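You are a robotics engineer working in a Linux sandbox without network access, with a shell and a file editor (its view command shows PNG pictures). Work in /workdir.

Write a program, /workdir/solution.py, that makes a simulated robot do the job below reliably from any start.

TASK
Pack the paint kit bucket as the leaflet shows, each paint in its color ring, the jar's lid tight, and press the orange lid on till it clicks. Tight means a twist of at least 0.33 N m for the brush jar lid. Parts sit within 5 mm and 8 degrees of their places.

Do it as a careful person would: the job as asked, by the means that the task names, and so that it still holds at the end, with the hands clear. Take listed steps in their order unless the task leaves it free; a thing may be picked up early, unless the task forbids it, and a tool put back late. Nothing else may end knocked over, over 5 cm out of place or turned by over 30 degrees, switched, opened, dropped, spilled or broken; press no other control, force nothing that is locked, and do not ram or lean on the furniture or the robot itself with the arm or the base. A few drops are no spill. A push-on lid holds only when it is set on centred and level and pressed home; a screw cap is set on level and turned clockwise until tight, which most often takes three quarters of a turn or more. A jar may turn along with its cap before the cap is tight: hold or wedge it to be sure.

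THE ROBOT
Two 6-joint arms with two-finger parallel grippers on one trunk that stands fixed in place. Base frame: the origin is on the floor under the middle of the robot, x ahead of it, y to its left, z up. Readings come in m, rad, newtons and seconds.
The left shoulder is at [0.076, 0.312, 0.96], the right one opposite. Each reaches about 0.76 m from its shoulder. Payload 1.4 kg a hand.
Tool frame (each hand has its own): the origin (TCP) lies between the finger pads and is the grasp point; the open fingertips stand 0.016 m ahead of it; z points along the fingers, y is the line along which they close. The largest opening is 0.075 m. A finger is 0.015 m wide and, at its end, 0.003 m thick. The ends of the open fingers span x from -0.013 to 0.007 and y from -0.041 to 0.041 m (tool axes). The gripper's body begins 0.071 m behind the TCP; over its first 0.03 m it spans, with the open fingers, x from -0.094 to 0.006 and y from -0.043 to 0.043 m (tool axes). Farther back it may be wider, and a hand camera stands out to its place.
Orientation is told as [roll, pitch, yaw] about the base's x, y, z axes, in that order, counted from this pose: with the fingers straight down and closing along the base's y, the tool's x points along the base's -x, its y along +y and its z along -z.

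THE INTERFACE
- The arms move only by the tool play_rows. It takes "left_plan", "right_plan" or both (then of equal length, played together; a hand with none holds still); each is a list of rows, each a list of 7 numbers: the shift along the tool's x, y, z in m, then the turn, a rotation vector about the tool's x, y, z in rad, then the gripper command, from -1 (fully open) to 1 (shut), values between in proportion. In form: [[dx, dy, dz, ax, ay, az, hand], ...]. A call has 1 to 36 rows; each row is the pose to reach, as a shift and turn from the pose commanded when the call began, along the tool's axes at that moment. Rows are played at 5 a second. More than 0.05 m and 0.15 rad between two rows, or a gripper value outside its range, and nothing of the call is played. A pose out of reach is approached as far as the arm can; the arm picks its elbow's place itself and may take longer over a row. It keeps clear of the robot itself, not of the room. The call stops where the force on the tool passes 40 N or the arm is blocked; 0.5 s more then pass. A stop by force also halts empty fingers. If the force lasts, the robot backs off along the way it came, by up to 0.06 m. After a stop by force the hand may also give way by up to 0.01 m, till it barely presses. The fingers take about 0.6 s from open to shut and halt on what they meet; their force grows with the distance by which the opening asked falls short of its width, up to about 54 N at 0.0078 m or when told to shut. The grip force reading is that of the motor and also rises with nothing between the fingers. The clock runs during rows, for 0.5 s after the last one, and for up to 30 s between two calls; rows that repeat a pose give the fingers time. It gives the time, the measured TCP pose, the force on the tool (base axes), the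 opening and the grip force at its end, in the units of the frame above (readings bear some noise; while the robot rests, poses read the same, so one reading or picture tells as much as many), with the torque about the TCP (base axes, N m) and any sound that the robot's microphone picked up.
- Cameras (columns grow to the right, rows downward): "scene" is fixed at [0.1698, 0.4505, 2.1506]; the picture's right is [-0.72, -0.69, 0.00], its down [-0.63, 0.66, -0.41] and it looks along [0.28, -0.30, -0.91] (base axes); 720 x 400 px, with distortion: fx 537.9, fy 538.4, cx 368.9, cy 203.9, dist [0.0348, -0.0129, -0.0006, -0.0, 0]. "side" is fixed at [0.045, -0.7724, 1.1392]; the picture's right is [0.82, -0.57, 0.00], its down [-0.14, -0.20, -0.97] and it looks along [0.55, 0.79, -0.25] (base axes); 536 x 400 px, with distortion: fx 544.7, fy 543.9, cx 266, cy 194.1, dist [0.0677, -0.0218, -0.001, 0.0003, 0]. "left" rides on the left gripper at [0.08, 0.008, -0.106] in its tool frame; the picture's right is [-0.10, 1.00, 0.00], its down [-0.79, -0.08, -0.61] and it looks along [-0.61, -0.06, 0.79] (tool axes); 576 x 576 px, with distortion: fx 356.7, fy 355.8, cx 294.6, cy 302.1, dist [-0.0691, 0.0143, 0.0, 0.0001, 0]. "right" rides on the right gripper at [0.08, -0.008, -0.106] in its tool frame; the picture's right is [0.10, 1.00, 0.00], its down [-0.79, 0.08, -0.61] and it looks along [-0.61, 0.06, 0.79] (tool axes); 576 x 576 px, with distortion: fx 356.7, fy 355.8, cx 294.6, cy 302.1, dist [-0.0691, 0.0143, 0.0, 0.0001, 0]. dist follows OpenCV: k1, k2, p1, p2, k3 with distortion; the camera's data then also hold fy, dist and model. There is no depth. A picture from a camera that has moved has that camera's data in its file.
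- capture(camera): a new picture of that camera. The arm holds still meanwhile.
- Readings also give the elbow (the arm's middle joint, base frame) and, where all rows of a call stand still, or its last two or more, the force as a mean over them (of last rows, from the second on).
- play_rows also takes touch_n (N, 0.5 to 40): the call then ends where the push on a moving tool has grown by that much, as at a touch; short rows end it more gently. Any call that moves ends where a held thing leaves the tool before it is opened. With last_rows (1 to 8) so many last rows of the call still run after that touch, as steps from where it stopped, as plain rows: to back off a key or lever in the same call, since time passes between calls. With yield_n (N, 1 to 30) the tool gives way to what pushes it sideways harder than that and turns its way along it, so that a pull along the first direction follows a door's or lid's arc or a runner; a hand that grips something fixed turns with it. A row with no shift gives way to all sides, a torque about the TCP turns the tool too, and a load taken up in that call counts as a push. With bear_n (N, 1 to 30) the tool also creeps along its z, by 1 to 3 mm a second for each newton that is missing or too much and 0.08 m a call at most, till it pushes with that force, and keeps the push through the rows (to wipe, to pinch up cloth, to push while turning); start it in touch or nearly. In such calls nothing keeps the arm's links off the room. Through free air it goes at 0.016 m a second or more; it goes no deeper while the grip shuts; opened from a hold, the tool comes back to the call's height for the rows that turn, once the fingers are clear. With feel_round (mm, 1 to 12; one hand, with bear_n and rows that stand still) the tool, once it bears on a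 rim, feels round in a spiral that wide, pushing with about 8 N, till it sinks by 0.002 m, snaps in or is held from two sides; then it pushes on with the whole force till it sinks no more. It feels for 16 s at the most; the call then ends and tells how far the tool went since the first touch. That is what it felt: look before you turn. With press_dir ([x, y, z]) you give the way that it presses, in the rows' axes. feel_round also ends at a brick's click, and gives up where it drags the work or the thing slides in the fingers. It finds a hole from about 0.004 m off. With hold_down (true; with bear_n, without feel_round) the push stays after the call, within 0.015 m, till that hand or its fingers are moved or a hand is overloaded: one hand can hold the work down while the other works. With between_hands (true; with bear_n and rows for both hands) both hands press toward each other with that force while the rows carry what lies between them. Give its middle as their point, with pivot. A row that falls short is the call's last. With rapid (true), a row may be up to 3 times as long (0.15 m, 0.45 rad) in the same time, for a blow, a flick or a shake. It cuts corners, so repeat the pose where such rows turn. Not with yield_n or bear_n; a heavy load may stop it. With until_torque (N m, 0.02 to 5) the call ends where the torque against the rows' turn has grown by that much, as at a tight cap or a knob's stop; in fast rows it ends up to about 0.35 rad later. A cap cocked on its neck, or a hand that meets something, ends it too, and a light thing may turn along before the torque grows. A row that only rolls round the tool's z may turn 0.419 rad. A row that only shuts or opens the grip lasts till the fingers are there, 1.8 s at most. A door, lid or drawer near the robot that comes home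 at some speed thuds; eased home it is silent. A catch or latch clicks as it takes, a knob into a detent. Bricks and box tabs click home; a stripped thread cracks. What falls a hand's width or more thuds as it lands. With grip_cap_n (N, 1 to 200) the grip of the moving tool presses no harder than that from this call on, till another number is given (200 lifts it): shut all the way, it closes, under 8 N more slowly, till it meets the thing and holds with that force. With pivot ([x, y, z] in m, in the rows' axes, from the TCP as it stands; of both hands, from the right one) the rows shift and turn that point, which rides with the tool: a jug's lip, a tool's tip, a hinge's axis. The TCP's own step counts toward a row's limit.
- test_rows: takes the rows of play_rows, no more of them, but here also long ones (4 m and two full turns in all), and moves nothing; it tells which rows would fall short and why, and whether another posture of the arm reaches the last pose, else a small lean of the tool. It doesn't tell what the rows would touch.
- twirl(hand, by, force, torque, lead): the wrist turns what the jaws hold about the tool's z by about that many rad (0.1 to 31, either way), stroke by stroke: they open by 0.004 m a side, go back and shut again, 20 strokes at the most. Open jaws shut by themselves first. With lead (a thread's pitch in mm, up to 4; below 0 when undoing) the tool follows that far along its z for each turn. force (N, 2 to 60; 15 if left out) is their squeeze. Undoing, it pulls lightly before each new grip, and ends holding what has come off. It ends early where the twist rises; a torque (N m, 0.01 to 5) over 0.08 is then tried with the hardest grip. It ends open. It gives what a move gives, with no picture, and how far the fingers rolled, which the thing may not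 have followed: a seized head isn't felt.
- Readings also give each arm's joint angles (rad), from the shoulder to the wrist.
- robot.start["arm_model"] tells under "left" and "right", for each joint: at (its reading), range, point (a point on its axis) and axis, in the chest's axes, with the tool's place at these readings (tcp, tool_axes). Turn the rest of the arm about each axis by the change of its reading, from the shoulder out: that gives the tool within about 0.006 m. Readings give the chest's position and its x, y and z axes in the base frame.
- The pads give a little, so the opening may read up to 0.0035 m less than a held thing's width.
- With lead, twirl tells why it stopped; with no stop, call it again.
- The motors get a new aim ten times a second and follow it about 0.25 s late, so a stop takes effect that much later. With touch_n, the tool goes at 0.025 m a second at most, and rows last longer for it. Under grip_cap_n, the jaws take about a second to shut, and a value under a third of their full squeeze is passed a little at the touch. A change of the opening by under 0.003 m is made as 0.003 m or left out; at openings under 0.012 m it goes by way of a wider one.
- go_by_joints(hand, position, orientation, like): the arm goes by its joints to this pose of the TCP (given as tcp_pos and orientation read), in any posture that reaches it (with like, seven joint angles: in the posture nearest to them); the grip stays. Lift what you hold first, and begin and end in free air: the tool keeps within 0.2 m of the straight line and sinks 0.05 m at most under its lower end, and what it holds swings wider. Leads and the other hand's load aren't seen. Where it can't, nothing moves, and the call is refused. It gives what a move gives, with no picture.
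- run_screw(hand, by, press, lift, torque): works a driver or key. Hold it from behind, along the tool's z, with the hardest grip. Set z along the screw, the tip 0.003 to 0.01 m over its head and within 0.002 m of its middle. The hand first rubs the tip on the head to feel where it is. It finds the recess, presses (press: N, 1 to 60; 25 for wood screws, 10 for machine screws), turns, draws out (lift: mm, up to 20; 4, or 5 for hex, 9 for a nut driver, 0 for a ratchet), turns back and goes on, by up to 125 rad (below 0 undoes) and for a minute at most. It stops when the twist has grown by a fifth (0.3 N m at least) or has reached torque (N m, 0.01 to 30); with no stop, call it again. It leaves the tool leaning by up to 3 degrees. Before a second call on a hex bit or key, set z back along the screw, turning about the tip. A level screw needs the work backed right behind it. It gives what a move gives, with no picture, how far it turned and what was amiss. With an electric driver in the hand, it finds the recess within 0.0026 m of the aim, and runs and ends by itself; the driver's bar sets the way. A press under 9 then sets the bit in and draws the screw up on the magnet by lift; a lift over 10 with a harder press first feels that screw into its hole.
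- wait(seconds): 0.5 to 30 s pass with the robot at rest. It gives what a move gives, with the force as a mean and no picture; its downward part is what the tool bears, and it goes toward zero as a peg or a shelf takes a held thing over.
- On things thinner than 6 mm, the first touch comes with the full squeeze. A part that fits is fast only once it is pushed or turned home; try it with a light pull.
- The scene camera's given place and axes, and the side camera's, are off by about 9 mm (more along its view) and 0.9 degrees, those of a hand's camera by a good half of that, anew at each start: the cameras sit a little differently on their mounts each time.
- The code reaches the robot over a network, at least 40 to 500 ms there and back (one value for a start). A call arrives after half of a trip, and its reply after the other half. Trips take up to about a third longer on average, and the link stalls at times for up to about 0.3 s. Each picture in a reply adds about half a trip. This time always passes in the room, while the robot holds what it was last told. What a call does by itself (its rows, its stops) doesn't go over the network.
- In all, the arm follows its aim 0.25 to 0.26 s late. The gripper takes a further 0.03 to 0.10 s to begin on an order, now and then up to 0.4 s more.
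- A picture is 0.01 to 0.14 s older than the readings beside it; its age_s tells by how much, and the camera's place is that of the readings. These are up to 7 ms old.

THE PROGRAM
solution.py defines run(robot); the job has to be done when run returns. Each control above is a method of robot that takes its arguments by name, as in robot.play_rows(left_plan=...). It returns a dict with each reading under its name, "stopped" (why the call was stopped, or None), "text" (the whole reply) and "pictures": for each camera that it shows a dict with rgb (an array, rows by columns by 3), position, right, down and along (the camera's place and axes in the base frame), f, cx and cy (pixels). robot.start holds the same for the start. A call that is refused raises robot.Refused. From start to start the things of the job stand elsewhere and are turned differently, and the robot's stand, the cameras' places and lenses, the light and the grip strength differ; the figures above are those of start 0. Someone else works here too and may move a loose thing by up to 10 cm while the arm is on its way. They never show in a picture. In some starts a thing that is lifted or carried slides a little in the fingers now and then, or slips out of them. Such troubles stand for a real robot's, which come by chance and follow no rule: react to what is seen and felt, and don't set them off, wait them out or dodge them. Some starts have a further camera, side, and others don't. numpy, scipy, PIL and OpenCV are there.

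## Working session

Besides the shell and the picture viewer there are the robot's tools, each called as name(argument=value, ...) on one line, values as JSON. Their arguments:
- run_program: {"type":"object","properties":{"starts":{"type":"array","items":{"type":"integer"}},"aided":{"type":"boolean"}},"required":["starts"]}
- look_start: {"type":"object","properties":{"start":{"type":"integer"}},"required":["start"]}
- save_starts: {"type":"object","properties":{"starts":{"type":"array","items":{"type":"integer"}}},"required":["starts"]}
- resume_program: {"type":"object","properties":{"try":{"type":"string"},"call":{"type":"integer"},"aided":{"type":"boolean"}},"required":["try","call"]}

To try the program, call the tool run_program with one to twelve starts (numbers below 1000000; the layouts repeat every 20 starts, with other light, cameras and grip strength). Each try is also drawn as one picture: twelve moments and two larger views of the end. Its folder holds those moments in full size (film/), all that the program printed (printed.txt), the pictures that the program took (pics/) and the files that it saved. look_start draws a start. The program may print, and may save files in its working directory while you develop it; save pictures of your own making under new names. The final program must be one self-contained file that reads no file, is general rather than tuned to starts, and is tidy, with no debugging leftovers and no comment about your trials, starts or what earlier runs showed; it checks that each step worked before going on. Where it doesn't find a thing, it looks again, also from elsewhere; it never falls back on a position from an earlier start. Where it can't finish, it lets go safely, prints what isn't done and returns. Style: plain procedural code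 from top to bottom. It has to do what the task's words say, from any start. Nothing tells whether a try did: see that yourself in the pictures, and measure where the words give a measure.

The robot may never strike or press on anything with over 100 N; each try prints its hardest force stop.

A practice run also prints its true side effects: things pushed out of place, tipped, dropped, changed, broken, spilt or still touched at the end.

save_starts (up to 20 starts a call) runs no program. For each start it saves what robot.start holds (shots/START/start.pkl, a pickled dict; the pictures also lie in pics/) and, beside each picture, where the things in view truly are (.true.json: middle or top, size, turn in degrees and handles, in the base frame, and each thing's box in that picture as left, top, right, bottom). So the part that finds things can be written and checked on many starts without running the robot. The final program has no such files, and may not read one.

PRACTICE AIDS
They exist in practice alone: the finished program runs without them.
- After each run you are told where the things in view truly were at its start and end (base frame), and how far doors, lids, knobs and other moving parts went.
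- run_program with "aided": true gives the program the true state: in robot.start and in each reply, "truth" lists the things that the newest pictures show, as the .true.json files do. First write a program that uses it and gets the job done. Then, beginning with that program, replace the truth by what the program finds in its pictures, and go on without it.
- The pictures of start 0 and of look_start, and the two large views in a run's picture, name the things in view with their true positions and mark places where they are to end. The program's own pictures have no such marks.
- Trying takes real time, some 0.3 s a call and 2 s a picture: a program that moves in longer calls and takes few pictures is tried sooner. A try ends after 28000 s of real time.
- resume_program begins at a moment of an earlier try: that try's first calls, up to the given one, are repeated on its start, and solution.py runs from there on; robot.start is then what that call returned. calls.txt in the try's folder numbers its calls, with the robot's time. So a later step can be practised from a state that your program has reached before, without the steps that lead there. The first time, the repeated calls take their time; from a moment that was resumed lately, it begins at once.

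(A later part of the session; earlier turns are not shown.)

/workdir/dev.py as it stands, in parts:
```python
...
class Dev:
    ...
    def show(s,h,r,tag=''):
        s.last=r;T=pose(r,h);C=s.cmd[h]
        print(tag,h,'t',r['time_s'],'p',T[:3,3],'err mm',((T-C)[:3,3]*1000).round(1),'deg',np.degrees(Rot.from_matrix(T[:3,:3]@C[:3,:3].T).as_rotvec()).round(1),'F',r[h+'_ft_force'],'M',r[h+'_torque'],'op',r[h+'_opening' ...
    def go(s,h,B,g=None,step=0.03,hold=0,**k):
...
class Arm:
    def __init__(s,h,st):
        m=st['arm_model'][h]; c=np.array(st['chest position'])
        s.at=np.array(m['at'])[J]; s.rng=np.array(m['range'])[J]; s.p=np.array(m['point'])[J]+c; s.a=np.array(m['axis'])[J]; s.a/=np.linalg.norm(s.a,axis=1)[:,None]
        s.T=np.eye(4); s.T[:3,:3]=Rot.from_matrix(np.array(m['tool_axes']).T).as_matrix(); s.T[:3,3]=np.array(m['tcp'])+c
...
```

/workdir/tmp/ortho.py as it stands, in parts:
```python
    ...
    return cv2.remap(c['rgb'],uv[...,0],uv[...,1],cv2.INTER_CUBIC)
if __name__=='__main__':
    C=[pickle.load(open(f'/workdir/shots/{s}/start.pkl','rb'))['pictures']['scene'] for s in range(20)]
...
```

View /workdir/tmp/a.png

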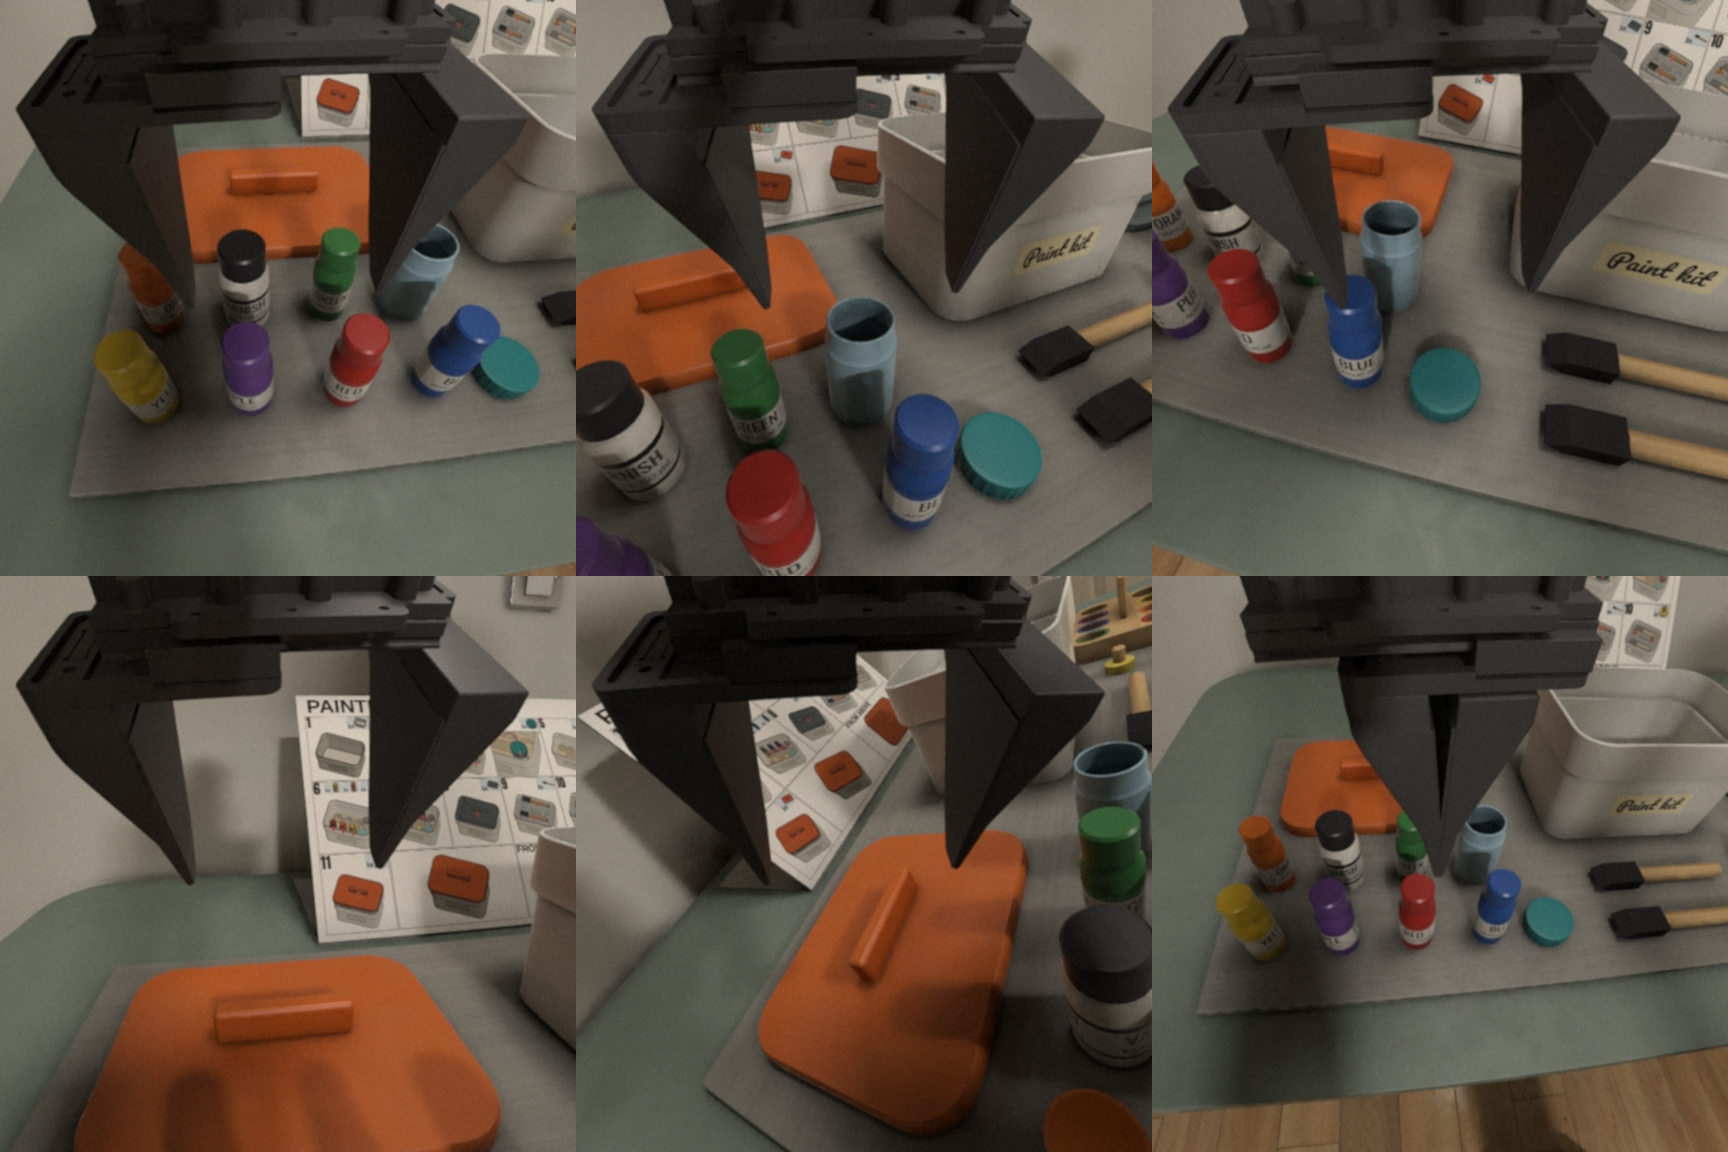

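```bash
cd /workdir; mkdir -p src; cat > src/geom.py <<'E'
import cv2
import numpy as np
from scipy.spatial.transform import Rotation

# ------------------------------------------------------------------ frames

X, Y, Z = np.eye(3)
DOWN = np.diag([-1.0, 1.0, -1.0])


def frame(p=(0, 0, 0), R=np.eye(3)):
    T = np.eye(4)
    T[:3, :3], T[:3, 3] = R, p
    return T


def turn(v):
    """Rotation matrix of a rotation vector."""
    return cv2.Rodrigues(np.array(v, float))[0]


def rotvec(R):
    return Rotation.from_matrix(R[:3, :3]).as_rotvec()


def inv(T):
    return frame(-T[:3, :3].T @ T[:3, 3], T[:3, :3].T)


def apply(T, P):
    return np.asarray(P) @ T[:3, :3].T + T[:3, 3]


def nudged(T, d):
    """T shifted by d[:3] and turned about its own origin by d[3:], in the outer axes."""
    return frame(T[:3, 3] + d[:3], turn(d[3:]) @ T[:3, :3])


def gap(A, B):
    """The nudge that takes A to B."""
    return np.r_[B[:3, 3] - A[:3, 3], rotvec(B[:3, :3] @ A[:3, :3].T)]


def norm(v):
    return np.linalg.norm(v, axis=-1)


def unit(v):
    return v / np.maximum(norm(v), 1e-12)[..., None]


def yaw_of(T):
    return np.arctan2(T[1, 0] - T[0, 1], T[0, 0] + T[1, 1])


def wrap(a, period=2 * np.pi):
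    return (a + period / 2) % period - period / 2
E
cat > src/vis0.py <<'E'
from geom import *

def solid(colour, hx, hy, r, z0, z1, x=0.0, y=0.0, holes=(), T=None, edges="tbs"):
    """An upright prism over a rounded rectangle; edges names the outlines to track: top, bottom, sides."""
    a = np.linspace(0, 2 * np.pi, 24, endpoint=False)
    n = np.c_[np.cos(a), np.sin(a), 0 * a]
    d = np.abs(n[:, 0]) * (hx - r) + np.abs(n[:, 1]) * (hy - r) + r + n[:, 0] * x + n[:, 1] * y
    return dict(colour=np.array(colour, float), hx=hx, hy=hy, r=r, z0=z0, z1=z1, x=x, y=y, holes=holes, edges=edges,
                T=np.eye(4) if T is None else T, n=np.r_[n, [Z, -Z]], d=np.r_[d, z1, -z0])


def disc(colour, r, z0, z1, x=0.0, y=0.0, **more):
    return solid(colour, r, r, r, z0, z1, x, y, **more)


def outline(s, step):
    """Points round a solid's cross-section, with their outward normals."""
    ax, ay, r = s["hx"] - s["r"], s["hy"] - s["r"], s["r"]
    P, N = [], []
    for k, (sx, sy) in enumerate([(1, 1), (-1, 1), (-1, -1), (1, -1)]):
        m = max(1, int(r * np.pi / 2 / step + 0.5))
        a = (k + (np.arange(m) + 0.5) / m) * np.pi / 2
        n = np.c_[np.cos(a), np.sin(a)]
        if r > 0.002:
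            P.append([sx * ax, sy * ay] + r * n)
            N.append(n)
        n = np.array([-sy, sx]) * (np.array([0, 1]) if k % 2 == 0 else np.array([1, 0])) * [1, 1]
        n = np.array([np.cos((k + 1) * np.pi / 2), np.sin((k + 1) * np.pi / 2)])
        half = ax if k % 2 == 0 else ay
        m = int(2 * half / step)
        if m:
            t = ((np.arange(m) + 0.5) / m * 2 - 1) * half
            P.append(n * [s["hx"], s["hy"]] + t[:, None] * [-n[1], n[0]])
            N.append(np.tile(n, (m, 1)))
    return np.concatenate(P) + [s["x"], s["y"]], np.concatenate(N)


def span(s, o, D):
    """Where rays enter and leave a solid, and by which faces."""
    slope = D @ s["n"].T
    t = (s["d"] - s["n"] @ o) / np.where(np.abs(slope) < 1e-9, 1e-9, slope)
    near, far = np.where(slope < 0, t, -9.0), np.where(slope < 0, 9.0, t)
    i, j = near.argmax(1), far.argmin(1)
    k = np.arange(len(D))
    return near[k, i], far[k, j], s["n"][i], -s["n"][j]


def cast(things, o, D):
    """Distance, expected colour and owner of what unit rays D from o meet first."""
    depth, colour, owner = np.full(len(D), 9.0), np.tile(np.array(MAT, float), (len(D), 1)), np.full(len(D), -1)
    for index, thing in enumerate(things):
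        for s in thing["shape"]:
            T = thing["T"] @ s["T"]
            lo, lD = apply(inv(T), o), D @ T[:3, :3]
            mid = np.array([s["x"], s["y"], (s["z0"] + s["z1"]) / 2]) - lo
            size = norm([s["hx"], s["hy"], (s["z1"] - s["z0"]) / 2])
            k = np.flatnonzero((mid @ mid - (lD @ mid) ** 2 < size ** 2) & (lD @ mid > -size))
            if not len(k):
                continue
            t0, t1, n, _ = span(s, lo, lD[k])
            c = np.tile(s["colour"], (len(k), 1))
            for hole in s["holes"]:
                h0, h1, _, hn = span(hole, lo, lD[k])
                m = (h0 <= t0 + 1e-6) & (h1 > t0)
                t0[m], n[m], c[m] = h1[m], hn[m], hole["colour"]
            m = (t0 < t1) & (t0 > 0) & (t0 < depth[k])
            shade = 0.72 + 0.28 * (n[m] @ T[2, :3])
            depth[k[m]], colour[k[m]], owner[k[m]] = t0[m], c[m] * shade[:, None], index
    return depth, colour, owner


def project(pic, C, P):
    """Pixels of points P for a camera with the lens of pic standing at C."""
    Q = (np.asarray(P) - C[:3, 3]) @ C[:3, :3]
    z = np.maximum(Q[..., 2], 1e-3)
    x, y = Q[..., 0] / z, Q[..., 1] / z
    k1, k2, p1, p2, _ = pic["dist"]
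    r = np.minimum(x * x + y * y, 2.0)
    g = 1 + k1 * r + k2 * r * r
    return np.stack([pic["f"] * (x * g + 2 * p1 * x * y + p2 * (r + 2 * x * x)) + pic["cx"],
                     pic["fy"] * (y * g + 2 * p2 * x * y + p1 * (r + 2 * y * y)) + pic["cy"]], -1)


def rays(pic, C, uv):
    K = np.array([[pic["f"], 0, pic["cx"]], [0, pic["fy"], pic["cy"]], [0, 0, 1]])
    xy = cv2.undistortPoints(np.asarray(uv, float).reshape(-1, 1, 2), K, np.asarray(pic["dist"], float))[:, 0]
    return unit(np.c_[xy, np.ones(len(xy))]) @ C[:3, :3].T


def camera_frame(pic):
    R = Rotation.from_matrix(np.c_[pic["right"], pic["down"], pic["along"]]).as_matrix()
    return frame(pic["position"], R)


def edges_of(thing, eye, step):
    """Points and tangents, in the thing's own frame, of the edges that may show from eye."""
    P, D, tag = [], [], []
    for si, s in enumerate(thing["shape"]):
        e = apply(inv(thing["T"] @ s["T"]), eye)
        for hi, part in enumerate((s, *s["holes"])):
            p, n = outline(part, step)
            pts, dirs = [], []
            for letter, z in (("t", min(part["z1"], s["z1"])), ("b", part["z0"])):
                if letter in part["edges"]:
                    pts.append(np.c_[p, np.full(len(p), z)])
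                    dirs.append(np.c_[-n[:, 1], n[:, 0], np.zeros(len(p))])
                    tag += [(si, hi, letter)] * len(p)
            if "s" in part["edges"]:
                corners = np.array([(1, 1), (-1, 1), (-1, -1), (1, -1)]) * [part["hx"] - part["r"], part["hy"] - part["r"]] + [part["x"], part["y"]]
                v = corners - e[:2]
                ahead = np.arctan2(part["y"] - e[1], part["x"] - e[0])
                if norm(v).min() > part["r"] * 1.05:
                    for side in (1, -1):
                        a = wrap(np.arctan2(v[:, 1], v[:, 0]) - ahead) + side * np.arcsin(part["r"] / norm(v))
                        i = np.argmax(side * a)
                        q = corners[i] + side * part["r"] * np.array([-np.sin(a[i] + ahead), np.cos(a[i] + ahead)])
                        m = max(1, int((part["z1"] - part["z0"]) / step))
                        z = part["z0"] + (np.arange(m) + 0.5) / m * (part["z1"] - part["z0"])
                        pts.append(np.c_[np.tile(q, (m, 1)), z])
                        dirs.append(np.tile(Z, (m, 1)))
                        tag += [(si, hi, "s")] * m
            if pts:
                P.append(apply(s["T"], np.concatenate(pts)))
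                D.append(np.concatenate(dirs) @ s["T"][:3, :3].T)
    return np.concatenate(P), np.concatenate(D), tag


def tone(rgb):
    """Log brightness and two log colour ratios: steps in them do not depend on exposure or colour cast."""
    g = np.log(np.asarray(rgb, np.float32) + 10.0)
    return np.stack([0.7 * g.mean(-1), g[..., 0] - g[..., 1], (g[..., 0] + g[..., 1]) / 2 - g[..., 2]], -1)


def sample(image, uv):
    uv = np.asarray(uv, np.float32)
    flat = uv.reshape(len(uv), -1, 2)
    out = cv2.remap(image, flat[..., 0], flat[..., 1], cv2.INTER_LINEAR, borderMode=cv2.BORDER_REPLICATE)
    return out.reshape(uv.shape[:-1] + image.shape[2:])


def visible_edges(pic, C, things, step=0.004):
    """Model edge points that the camera should see, each with the step in tone expected across it."""
    eye = C[:3, 3]
    parts = [edges_of(t, eye, step * t.get("sparse", 1)) for t in things]
    who = np.concatenate([np.full(len(p[0]), i) for i, p in enumerate(parts)])
    local = np.concatenate([p[0] for p in parts])
    tag = np.array(sum([[a * 1000 + b * 10 + "tbs".index(c) for a, b, c in p[2]] for p in parts], []))
    P = np.concatenate([apply(t["T"], p[0]) for t, p in zip(things, parts)])
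    D = np.concatenate([p[1] @ t["T"][:3, :3].T for t, p in zip(things, parts)])
    uv = project(pic, C, P)
    k = np.flatnonzero(((P - eye) @ C[:3, 2] > 0.03) & (sample(pic["clear"], uv)[:] > 250))
    if not len(k):
        return None
    along = unit(project(pic, C, P[k] + 1e-4 * D[k]) - uv[k])
    n = np.c_[-along[:, 1], along[:, 0]]
    R = rays(pic, C, np.concatenate([uv[k] + 1.2 * n, uv[k] - 1.2 * n]))
    depth, colour, owner = (a.reshape(2, len(k), *a.shape[1:]) for a in cast(things, eye, R))
    step = tone(colour[0]) - tone(colour[1])
    far = norm(P[k] - eye)
    m = (depth.min(0) > far - 0.012) & (np.abs(depth - far).min(0) < 0.012) & (owner == who[k]).any(0) & (norm(step) > 0.06)
    k = k[m]
    return dict(who=who[k], local=local[k], P=P[k], uv=uv[k], n=n[m], step=step[m], tag=tag[k], idx=k)


def find_edges(pic, uv, n, step, reach):
    """For each point the offset along n of the edge most like the expected one, and how sure that is."""
    s = np.arange(-reach - 2, reach + 2.1, 1.0)
    t = np.c_[-n[:, 1], n[:, 0]]
    line = uv[:, None] + s[None, :, None] * n[:, None]
    rgb = sum(sample(pic["image"], line + k * t[:, None]) for k in (-1.5, 0.0, 1.5)) / 3
    f = tone(rgb)
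    g = f[:, 2:] - f[:, :-2]
    size = norm(g)
    like = (g * unit(step)[:, None]).sum(-1) / np.maximum(size, 1e-6)
    raw = norm(rgb[:, 2:] - rgb[:, :-2])
    peak = np.zeros_like(raw, bool)
    peak[:, 1:-1] = (raw[:, 1:-1] >= raw[:, :-2]) & (raw[:, 1:-1] > raw[:, 2:])
    wanted = np.clip(0.3 * norm(step), 0.04, 0.25)[:, None]
    score = peak * np.clip((like - 0.3) / 0.6, 0, 1) * size ** 2 / (size ** 2 + wanted ** 2) * (sample(pic["clear"], line[:, 1:-1]) > 250)
    i = np.clip((score * np.exp(-0.5 * (s[1:-1] / (0.8 * reach)) ** 2)).argmax(1), 1, raw.shape[1] - 2)
    k = np.arange(len(uv))
    a, b, c = raw[k, i - 1], raw[k, i], raw[k, i + 1]
    return s[1:-1][i] + np.clip(0.5 * (a - c) / np.minimum(a - 2 * b + c, -1e-6), -0.5, 0.5), score[k, i]

MAT = (125, 125, 125)
E
cat > src/shapes0.py <<'E'
from vis0 import *
WOOD=(205,160,105); WHITE=(205,205,200); SLATE=(72,84,98); ORANGE=(215,88,32); BLACK=(28,28,30)
PAINT=dict(red=(190,32,36),orange=(215,100,22),yellow=(205,175,28),green=(40,125,52),blue=(32,72,175),purple=(110,50,160))
D0=dict(c_h=0.030,c_r=0.018,c_hx=0.005,c_hy=0.044,c_hr=0.003,c_top=0.084,c_row=0.038,c_y0=0.070,c_y1=0.026,c_y2=-0.018,c_hole=0.017,c_ring=0.021,c_jx=-0.036,c_jy=-0.066,c_jr=0.0235,c_vx=0.038,c_vy=-0.066,c_vr=0.020,c_floor=0.004,c_X=0.066,c_Y=0.096,
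 t_h=0.012,t_r=0.028,t_hx=0.004,t_hy=0.027,t_top=0.034,t_sx=0.042,t_sw=0.015,t_sl=0.078,t_cy=0.063,t_cr=0.018,t_floor=0.003,t_X=0.0745,t_Y=0.1045,
 b_X=0.080,b_Y=0.110,b_r=0.032,b_h=0.122,b_w=0.003,b_led=0.088,b_x2=0.072,b_y2=0.102,b_r2=0.024,b_xi=0.069,b_yi=0.099,b_ri=0.021,b_floor=0.003,b_led0=0.085,
 l_X=0.084,l_Y=0.114,l_r=0.036,l_h=0.014,l_hx=0.007,l_hy=0.042,l_top=0.039,
 p_r=0.015,p_cr=0.013,p_sh=0.056,p_c0=0.062,p_top=0.082,p_l0=0.010,p_l1=0.036,
 v_r=0.018,v_cr=0.015,v_sh=0.056,v_c0=0.064,v_top=0.082,
 j_r=0.021,j_nr=0.019,j_ir=0.017,j_sh=0.062,j_top=0.076,k_r=0.0225,k_h=0.016,
 d_r=0.016,d_h=0.012,d_hr=0.007,d_top=0.030,
 f_r=0.007,f_y0=0.030,f_y1=0.075,f_w=0.013,f_h=0.008,f_end=0.075,
 m_x=0.585,m_y=0.0,m_X=0.18,m_Y=0.43,bx=0.64,by=0.0)
def shapes(d):
    d=type('D',(),d); S={}
    H={n:(x,y,d.c_hole) for n,x,y in [('red',-d.c_row,d.c_y0),('orange',-d.c_row,d.c_y1),('yellow',-d.c_row,d.c_y2),('green',d.c_row,d.c_y0),('blue',d.c_row,d.c_y1),('purple',d.c_row,d.c_y2)]}
    H['jar']=(d.c_jx,d.c_jy,d.c_jr);H['varnish']=(d.c_vx,d.c_vy,d.c_vr)
    hole=lambda n,e:disc((110,80,50),H[n][2],d.c_floor,1,H[n][0],H[n][1],edges=e)
    S['caddy']=[solid(WOOD,d.c_X,d.c_Y,d.c_r,0,d.c_h,holes=[hole(n,'' if n in PAINT else 't') for n in H]),solid(WOOD,d.c_hx,d.c_hy,d.c_hr,d.c_h,d.c_top)]+[disc(c,d.c_ring,d.c_h,d.c_h+0.0003,H[n][0],H[n][1],holes=[hole(n,'t')],edges='t') for n,c in PAINT.items()]
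    dark=np.array(SLATE)*0.7
    S['tray']=[solid(SLATE,d.t_X,d.t_Y,d.t_r,0,d.t_h,holes=[solid(dark,d.t_sw,d.t_sl,0,d.t_floor,1,s*d.t_sx,edges='t') for s in(1,-1)]+[disc(dark,d.t_cr,d.t_floor,1,0,s*d.t_cy,edges='t') for s in(1,-1)]),solid(SLATE,d.t_hx,d.t_hy,0.001,d.t_h,d.t_top)]
    up=solid(WHITE,d.b_X-d.b_w,d.b_Y-d.b_w,d.b_r-d.b_w,d.b_led,1,edges='t'); low=lambda e:solid(WHITE,d.b_xi,d.b_yi,d.b_ri,d.b_floor,1,edges=e)
    S['bucket']=[solid(WHITE,d.b_X,d.b_Y,d.b_r,d.b_led0,d.b_h,holes=[up,low('')],edges='ts'),solid(WHITE,d.b_x2,d.b_y2,d.b_r2,0,d.b_led,holes=[low('tb')],edges='bs')]
    S['lid']=[solid(ORANGE,d.l_X,d.l_Y,d.l_r,0,d.l_h),solid(ORANGE,d.l_hx,d.l_hy,0.003,d.l_h,d.l_top)]
    for n,c in PAINT.items(): S[n]=[disc(c,d.p_r,0,d.p_l0,edges='bs'),disc(WHITE,d.p_r,d.p_l0,d.p_l1),disc(c,d.p_r,d.p_l1,d.p_sh,edges='s'),disc(c,d.p_cr,d.p_sh,d.p_top,edges='ts')]
    S['varnish']=[disc(WHITE,d.v_r,0,d.v_sh,edges='bs'),disc(WHITE,d.v_cr,d.v_sh,d.v_c0,edges=''),disc(BLACK,d.v_cr,d.v_c0,d.v_top)]
    J=(130,170,195); inner=lambda e:disc((40,55,65),d.j_ir,0.003,1,edges=e)
    S['jar']=[disc(J,d.j_r,0,d.j_sh,edges='bs',holes=[inner('')]),disc(J,d.j_nr,d.j_sh,d.j_top,holes=[inner('t')],edges='ts')]
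    S['cap']=[disc((25,140,140),d.k_r,0,d.k_h)]
    S['dauber']=[disc((210,185,55),d.d_r,0,d.d_h),disc(WOOD,d.d_hr,d.d_h,d.d_top)]
    lying=frame((0,0,0.008),turn(-X*np.pi/2))
    S['brush']=[disc(WOOD,d.f_r,-d.f_end,d.f_y0,T=lying),solid(BLACK,d.f_w,d.f_h,0.001,d.f_y0,d.f_y1-0.012,T=lying,edges='bs'),solid(BLACK,d.f_w,0.003,0.001,d.f_y1-0.012,d.f_y1,T=lying,edges='t')]
    S['mat']=[solid(MAT,d.m_X,d.m_Y,0,-0.003,0,d.m_x,d.m_y,edges='t')]
    S['table']=[solid((110,135,118),0.6,0.8,0,-0.02,-0.003,0.6,0,edges='')+0 if 0 else solid((110,135,118),0.6,0.8,0,-0.02,-0.003,0.6,0,edges='b')]
    S['bucket0']=(d.bx,d.by)
    return S
POS=dict(caddy=(.505,-.29),red=(.455,.253),orange=(.525,.385),yellow=(.455,.385),green=(.525,.253),blue=(.455,.187),purple=(.455,.319),varnish=(.525,.319),jar=(.525,.187),tray=(.68,-.295),brush1=(.445,-.01),brush2=(.5,-.01),dauber1=(.45,-.14),dauber2=(.515,-.14),cap=(.455,.13),lid=(.665,.285),mat=(0,0),table=(0,0))
def scene(d):
    S=shapes(d); P=dict(POS,bucket=S['bucket0'])
    return [dict(name=n,shape=S[n.rstrip('12')],T=frame((*p,0.749)),sparse=3 if n=='mat' else 100 if n=='table' else 1) for n,p in P.items()]
def prep(pic,h=None,opening=0.075):
    pic=dict(pic); pic['image']=cv2.GaussianBlur(pic['rgb'].astype('f4'),(0,0),0.6)
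    H,W=pic['rgb'].shape[:2]; m=np.zeros((H,W),'u1'); m[4:-4,4:-4]=255
    if h:
        poly=[np.array([(205,238),(170,262),(0,400),(0,576),(200,576),(212,300)]),np.array([(385,250),(400,250),(576,390),(576,576),(375,576)]),np.array([(0,440),(576,440),(576,576),(0,576)])] if h=='right' else [np.array([(210,270),(190,275),(20,440),(20,576),(215,576)]),np.array([(378,255),(395,258),(576,430),(576,576),(395,576)]),np.array([(0,445),(576,445),(576,576),(0,576)])]
        for p in poly: cv2.fillConvexPoly(m,p,0)
        if opening<0.07: m[240:]=0
    pic['clear']=m
    return pic
def draw(pic,E,off=None,w=None,k=2):
    im=cv2.resize(pic['rgb'],None,fx=k,fy=k,interpolation=cv2.INTER_CUBIC)
    im=np.ascontiguousarray(np.where(cv2.resize(pic['clear'],None,fx=k,fy=k)[...,None]>128,im,im//2+[0,0,60]).astype('u1'))
    for i,u in enumerate(E['uv']):
        c=(0,255,0) if w is None or (w[i]>0.3 and abs(off[i])<1.0) else (255,0,255) if w[i]>0.3 else (255,255,0)
        cv2.circle(im,tuple(int(round(v)) for v in (u+0.5)*k-0.5),1,c,-1)
    return im
E
cat > tmp/t.py <<'E'
import sys,time,pickle; sys.path.insert(0,'/workdir/src')
from shapes0 import *
L=pickle.load(open('runs/005_start12/log.pkl','rb'))['log']
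th=scene(D0); out=[]
for i in (9,13,48,52):
    l=L[i]; pic=prep(l['pic'],l['cam']); t=time.time()
    E=visible_edges(pic,camera_frame(pic),th); print(time.time()-t,len(E['uv']))
    out.append(cv2.resize(draw(pic,E)[::-1,::-1],(800,800),interpolation=cv2.INTER_AREA))
cv2.imwrite('tmp/a.png',np.vstack([np.hstack(out[:2]),np.hstack(out[2:])])[...,::-1])
E
python3 tmp/t.py
```

```text
0.027734041213989258 1130
0.01996302604675293 616
0.020672321319580078 876
0.020245075225830078 853
```

View /workdir/tmp/a.png

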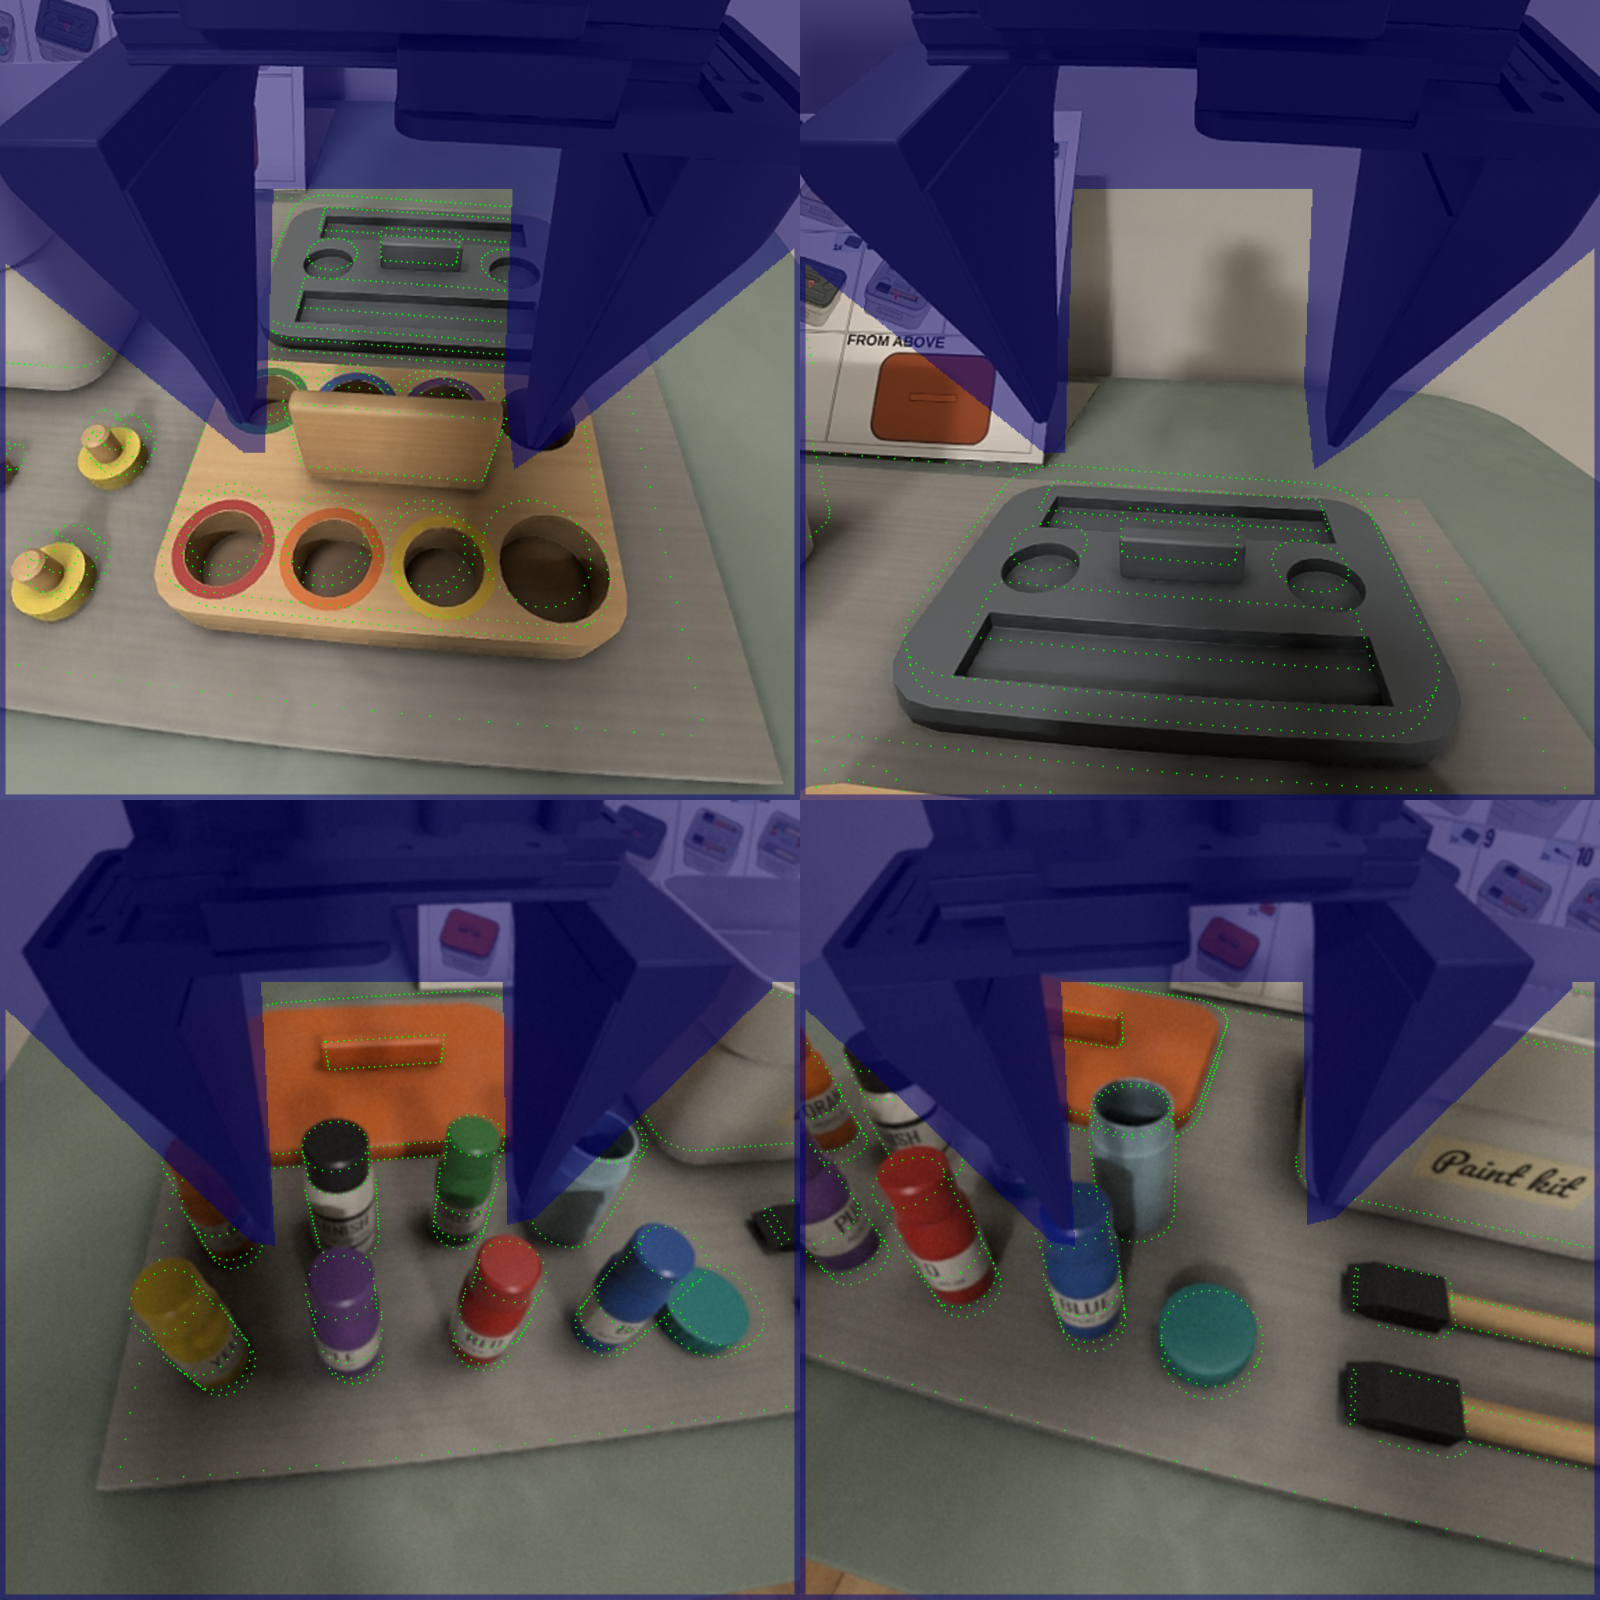

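```bash
cd /workdir; cat > tmp/ba.py <<'E'
import sys,time,pickle,json; sys.path.insert(0,'/workdir/src')
from shapes0 import *
np.set_printoptions(precision=4,suppress=True,linewidth=200)
def camjac(pic,C,P,n):
    u=project(pic,C,P); return np.stack([((project(pic,nudged(C,e*1e-5),P)-u)*n).sum(1)/1e-5 for e in np.eye(6)],1)
def fitcam(pic,C,th,reaches=(20,14,10,6,4,3),skip=()):
    C0=C
    for reach in reaches:
        E=visible_edges(pic,C,th); off,w=find_edges(pic,E['uv'],E['n'],E['step'],reach)
        w=w*np.array([th[i]['name'] not in skip for i in E['who']])
        Jc=camjac(pic,C,E['P'],E['n']); d=np.zeros(6); Pr=np.diag(1/np.r_[[0.015]*3,[0.05]*3]**2)*10
        for k in range(8):
            r=off-Jc@d; s=max(reach/(2+k),0.6); W=w/(1+(r/s)**2)**2
            d=np.linalg.solve(Jc.T@(Jc*W[:,None])+Pr,Jc.T@(W*off)+Pr@gap(C,C0))
        C=nudged(C,d)
    return C,E,off-Jc@d,w
def allP(th,eye,step=0.004):
    return np.concatenate([apply(t['T'],edges_of(t,eye,step*t.get('sparse',1))[0]) for t in th])
if __name__=='__main__':
    L=pickle.load(open('runs/005_start12/log.pkl','rb'))['log']
    d={k:v+1.3e-5*np.random.rand() for k,v in D0.items()}
    try: d.update(json.load(open('tmp/dims.json')))
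    except Exception: pass
    fixed='c_X c_Y c_top t_X t_Y t_top l_X l_Y l_top p_r p_top v_r v_top j_r j_top k_r k_h d_r d_top f_w f_h f_end f_y1 c_floor t_floor'.split()
    keys=[k for k in d if k not in fixed]
    pics=[prep(l['pic'],l['cam'],l['read'][l['cam']+'_opening']) for l in L]
    try: Cs=pickle.load(open('tmp/cams.pkl','rb'))
    except Exception:
        th=scene(d); Cs=[fitcam(p,camera_frame(p),th,skip=('mat','bucket'))[0] for p in pics]
    use=[i for i in range(len(L)) if not(2<=i<=8 or 25<=i<=32 or 35<=i<=38 or 41<=i<=47 or 64<=i<=71 or i>=73)]
    for reach in [int(a) for a in sys.argv[1:]]:
        th=scene(d); ths=[scene({**d,k:d[k]+1e-7}) for k in keys]
        H=np.eye(len(keys))/0.003**2*3; b=np.zeros(len(keys)); rs=[]
        for i in use:
            pic=pics[i]; C,_,_,_=fitcam(pic,Cs[i],th,(max(reach//2,3),3)); Cs[i]=C
            E=visible_edges(pic,C,th); off,w=find_edges(pic,E['uv'],E['n'],E['step'],reach)
            W=w/(1+(off/(reach/3))**2); Jc=camjac(pic,C,E['P'],E['n']); Jd=np.zeros((len(off),len(keys)))
            base=[edges_of(t,C[:3,3],0.004*t['sparse'])[0] for t in th]; start=np.cumsum([0]+[len(x) for x in base])
            for j,k in enumerate(keys):
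                pre={'c':'caddy','t':'tray','b':'bucket','l':'lid','p':tuple(PAINT),'v':'varnish','j':'jar','k':'cap','d':'dauber','f':'brush','m':'mat'}[k[0]]
                for ti,t in enumerate(ths[j]):
                    m=E['who']==ti
                    if t['name'].startswith(pre) and m.any():
                        p=edges_of(t,C[:3,3],0.004*t['sparse'])[0]
                        if len(p)==len(base[ti]): Jd[m,j]=np.clip(((project(pic,C,apply(t['T'],p[E['idx'][m]-start[ti]]))-E['uv'][m])*E['n'][m]).sum(1)/1e-7,-2e4,2e4)
            A=Jc.T@(Jc*W[:,None])+np.eye(6)*1e3; B=Jc.T@(Jd*W[:,None]); 
            H+=Jd.T@(Jd*W[:,None])-B.T@np.linalg.solve(A,B); b+=Jd.T@(W*off)-B.T@np.linalg.solve(A,Jc.T@(W*off)); rs.append(np.median(np.abs(off[w>0.3])))
        x=np.linalg.solve(H,b)
        for k,v in zip(keys,x): d[k]+=float(v)
        print(reach,np.round(np.mean(rs),3),np.round(np.max(rs),2),np.abs(x).max())
    json.dump(d,open('tmp/dims.json','w')); pickle.dump(Cs,open('tmp/cams.pkl','wb'))
    print({k:round(v*1000,1) for k,v in d.items()})
E
python3 - <<'E'
import re
s=open('/workdir/src/shapes0.py').read()
s=s.replace("m_x=0.585,m_y=0.0,m_X=0.18,m_Y=0.43","m_x=0.585,m_y=0.0,m_X=0.185,m_Y=0.445")
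open('/workdir/src/shapes0.py','w').write(s)
E
rm -f tmp/dims.json tmp/cams.pkl; time python3 tmp/ba.py 14 12 10 8 6 6 4 4 3
cat > tmp/show.py <<'E'
from ba import *
L=pickle.load(open('runs/005_start12/log.pkl','rb'))['log']; d=json.load(open('tmp/dims.json')); Cs=pickle.load(open('tmp/cams.pkl','rb')); th=scene(d); out=[]
for i in map(int,sys.argv[1:]):
    l=L[i]; pic=prep(l['pic'],l['cam']); C,E,r,w=fitcam(pic,Cs[i],th,(4,3,3))
    out.append(draw(pic,E,r,w)[::-1,::-1][400:,76:-76])
cv2.imwrite('tmp/a.png',np.vstack([np.hstack(out[:2]),np.hstack(out[2:])])[...,::-1])
E
python3 tmp/show.py 10 23 51 18
```

```text
14 1.67 5.97 0.008277010201842816
12 0.639 2.24 0.003389572870865327
10 0.442 1.73 0.0013216361444885012
8 0.379 1.5 0.001162437057753889
6 0.349 1.35 0.0003418369136045557
6 0.34 1.38 0.00023875087662756755
4 0.319 0.99 0.0003349813144960939
4 0.312 0.98 0.00018066125397547998
3 0.289 0.52 0.0002258028833878788
{'c_h': 27.9, 'c_r': 21.1, 'c_hx': 5.8, 'c_hy': 40.5, 'c_hr': 5.7, 'c_top': 84.0, 'c_row': 38.9, 'c_y0': 69.0, 'c_y1': 23.0, 'c_y2': -23.0, 'c_hole': 16.4, 'c_ring': 21.5, 'c_jx': -35.9, 'c_jy': -68.1, 'c_jr': 22.2, 'c_vx': 37.9, 'c_vy': -68.0, 'c_vr': 19.2, 'c_floor': 4.0, 'c_X': 66.0, 'c_Y': 96.0, 't_h': 11.4, 't_r': 27.1, 't_hx': 4.6, 't_hy': 27.9, 't_top': 34.0, 't_sx': 46.0, 't_sw': 15.4, 't_sl': 77.6, 't_cy': 66.0, 't_cr': 17.7, 't_floor': 3.0, 't_X': 74.5, 't_Y': 104.5, 'b_X': 79.4, 'b_Y': 109.4, 'b_r': 30.7, 'b_h': 134.0, 'b_w': 3.3, 'b_led': 96.3, 'b_x2': 70.4, 'b_y2': 100.6, 'b_r2': 19.2, 'b_xi': 71.0, 'b_yi': 100.8, 'b_ri': 22.9, 'b_floor': 1.1, 'b_led0': 85.0, 'l_X': 84.0, 'l_Y': 114.0, 'l_r': 36.4, 'l_h': 10.8, 'l_hx': 5.3, 'l_hy': 47.4, 'l_top': 39.0, 'p_r': 15.0, 'p_cr': 12.8, 'p_sh': 56.0, 'p_c0': 62.0, 'p_top': 82.0, 'p_l0': 14.7, 'p_l1':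 40.4, 'v_r': 18.0, 'v_cr': 15.5, 'v_sh': 56.0, 'v_c0': 61.5, 'v_top': 82.0, 'j_r': 21.0, 'j_nr': 19.1, 'j_ir': 17.0, 'j_sh': 62.0, 'j_top': 76.0, 'k_r': 22.5, 'k_h': 16.0, 'd_r': 16.0, 'd_h': 12.0, 'd_hr': 6.9, 'd_top': 30.0, 'f_r': 7.6, 'f_y0': 25.4, 'f_y1': 75.0, 'f_w': 13.0, 'f_h': 8.0, 'f_end': 75.0, 'm_x': 588.5, 'm_y': -4.9, 'm_X': 188.6, 'm_Y': 439.3, 'bx': 631.1, 'by': -5.0}
real	1m11.438s
user	1m45.656s
sys	0m0.523s
```

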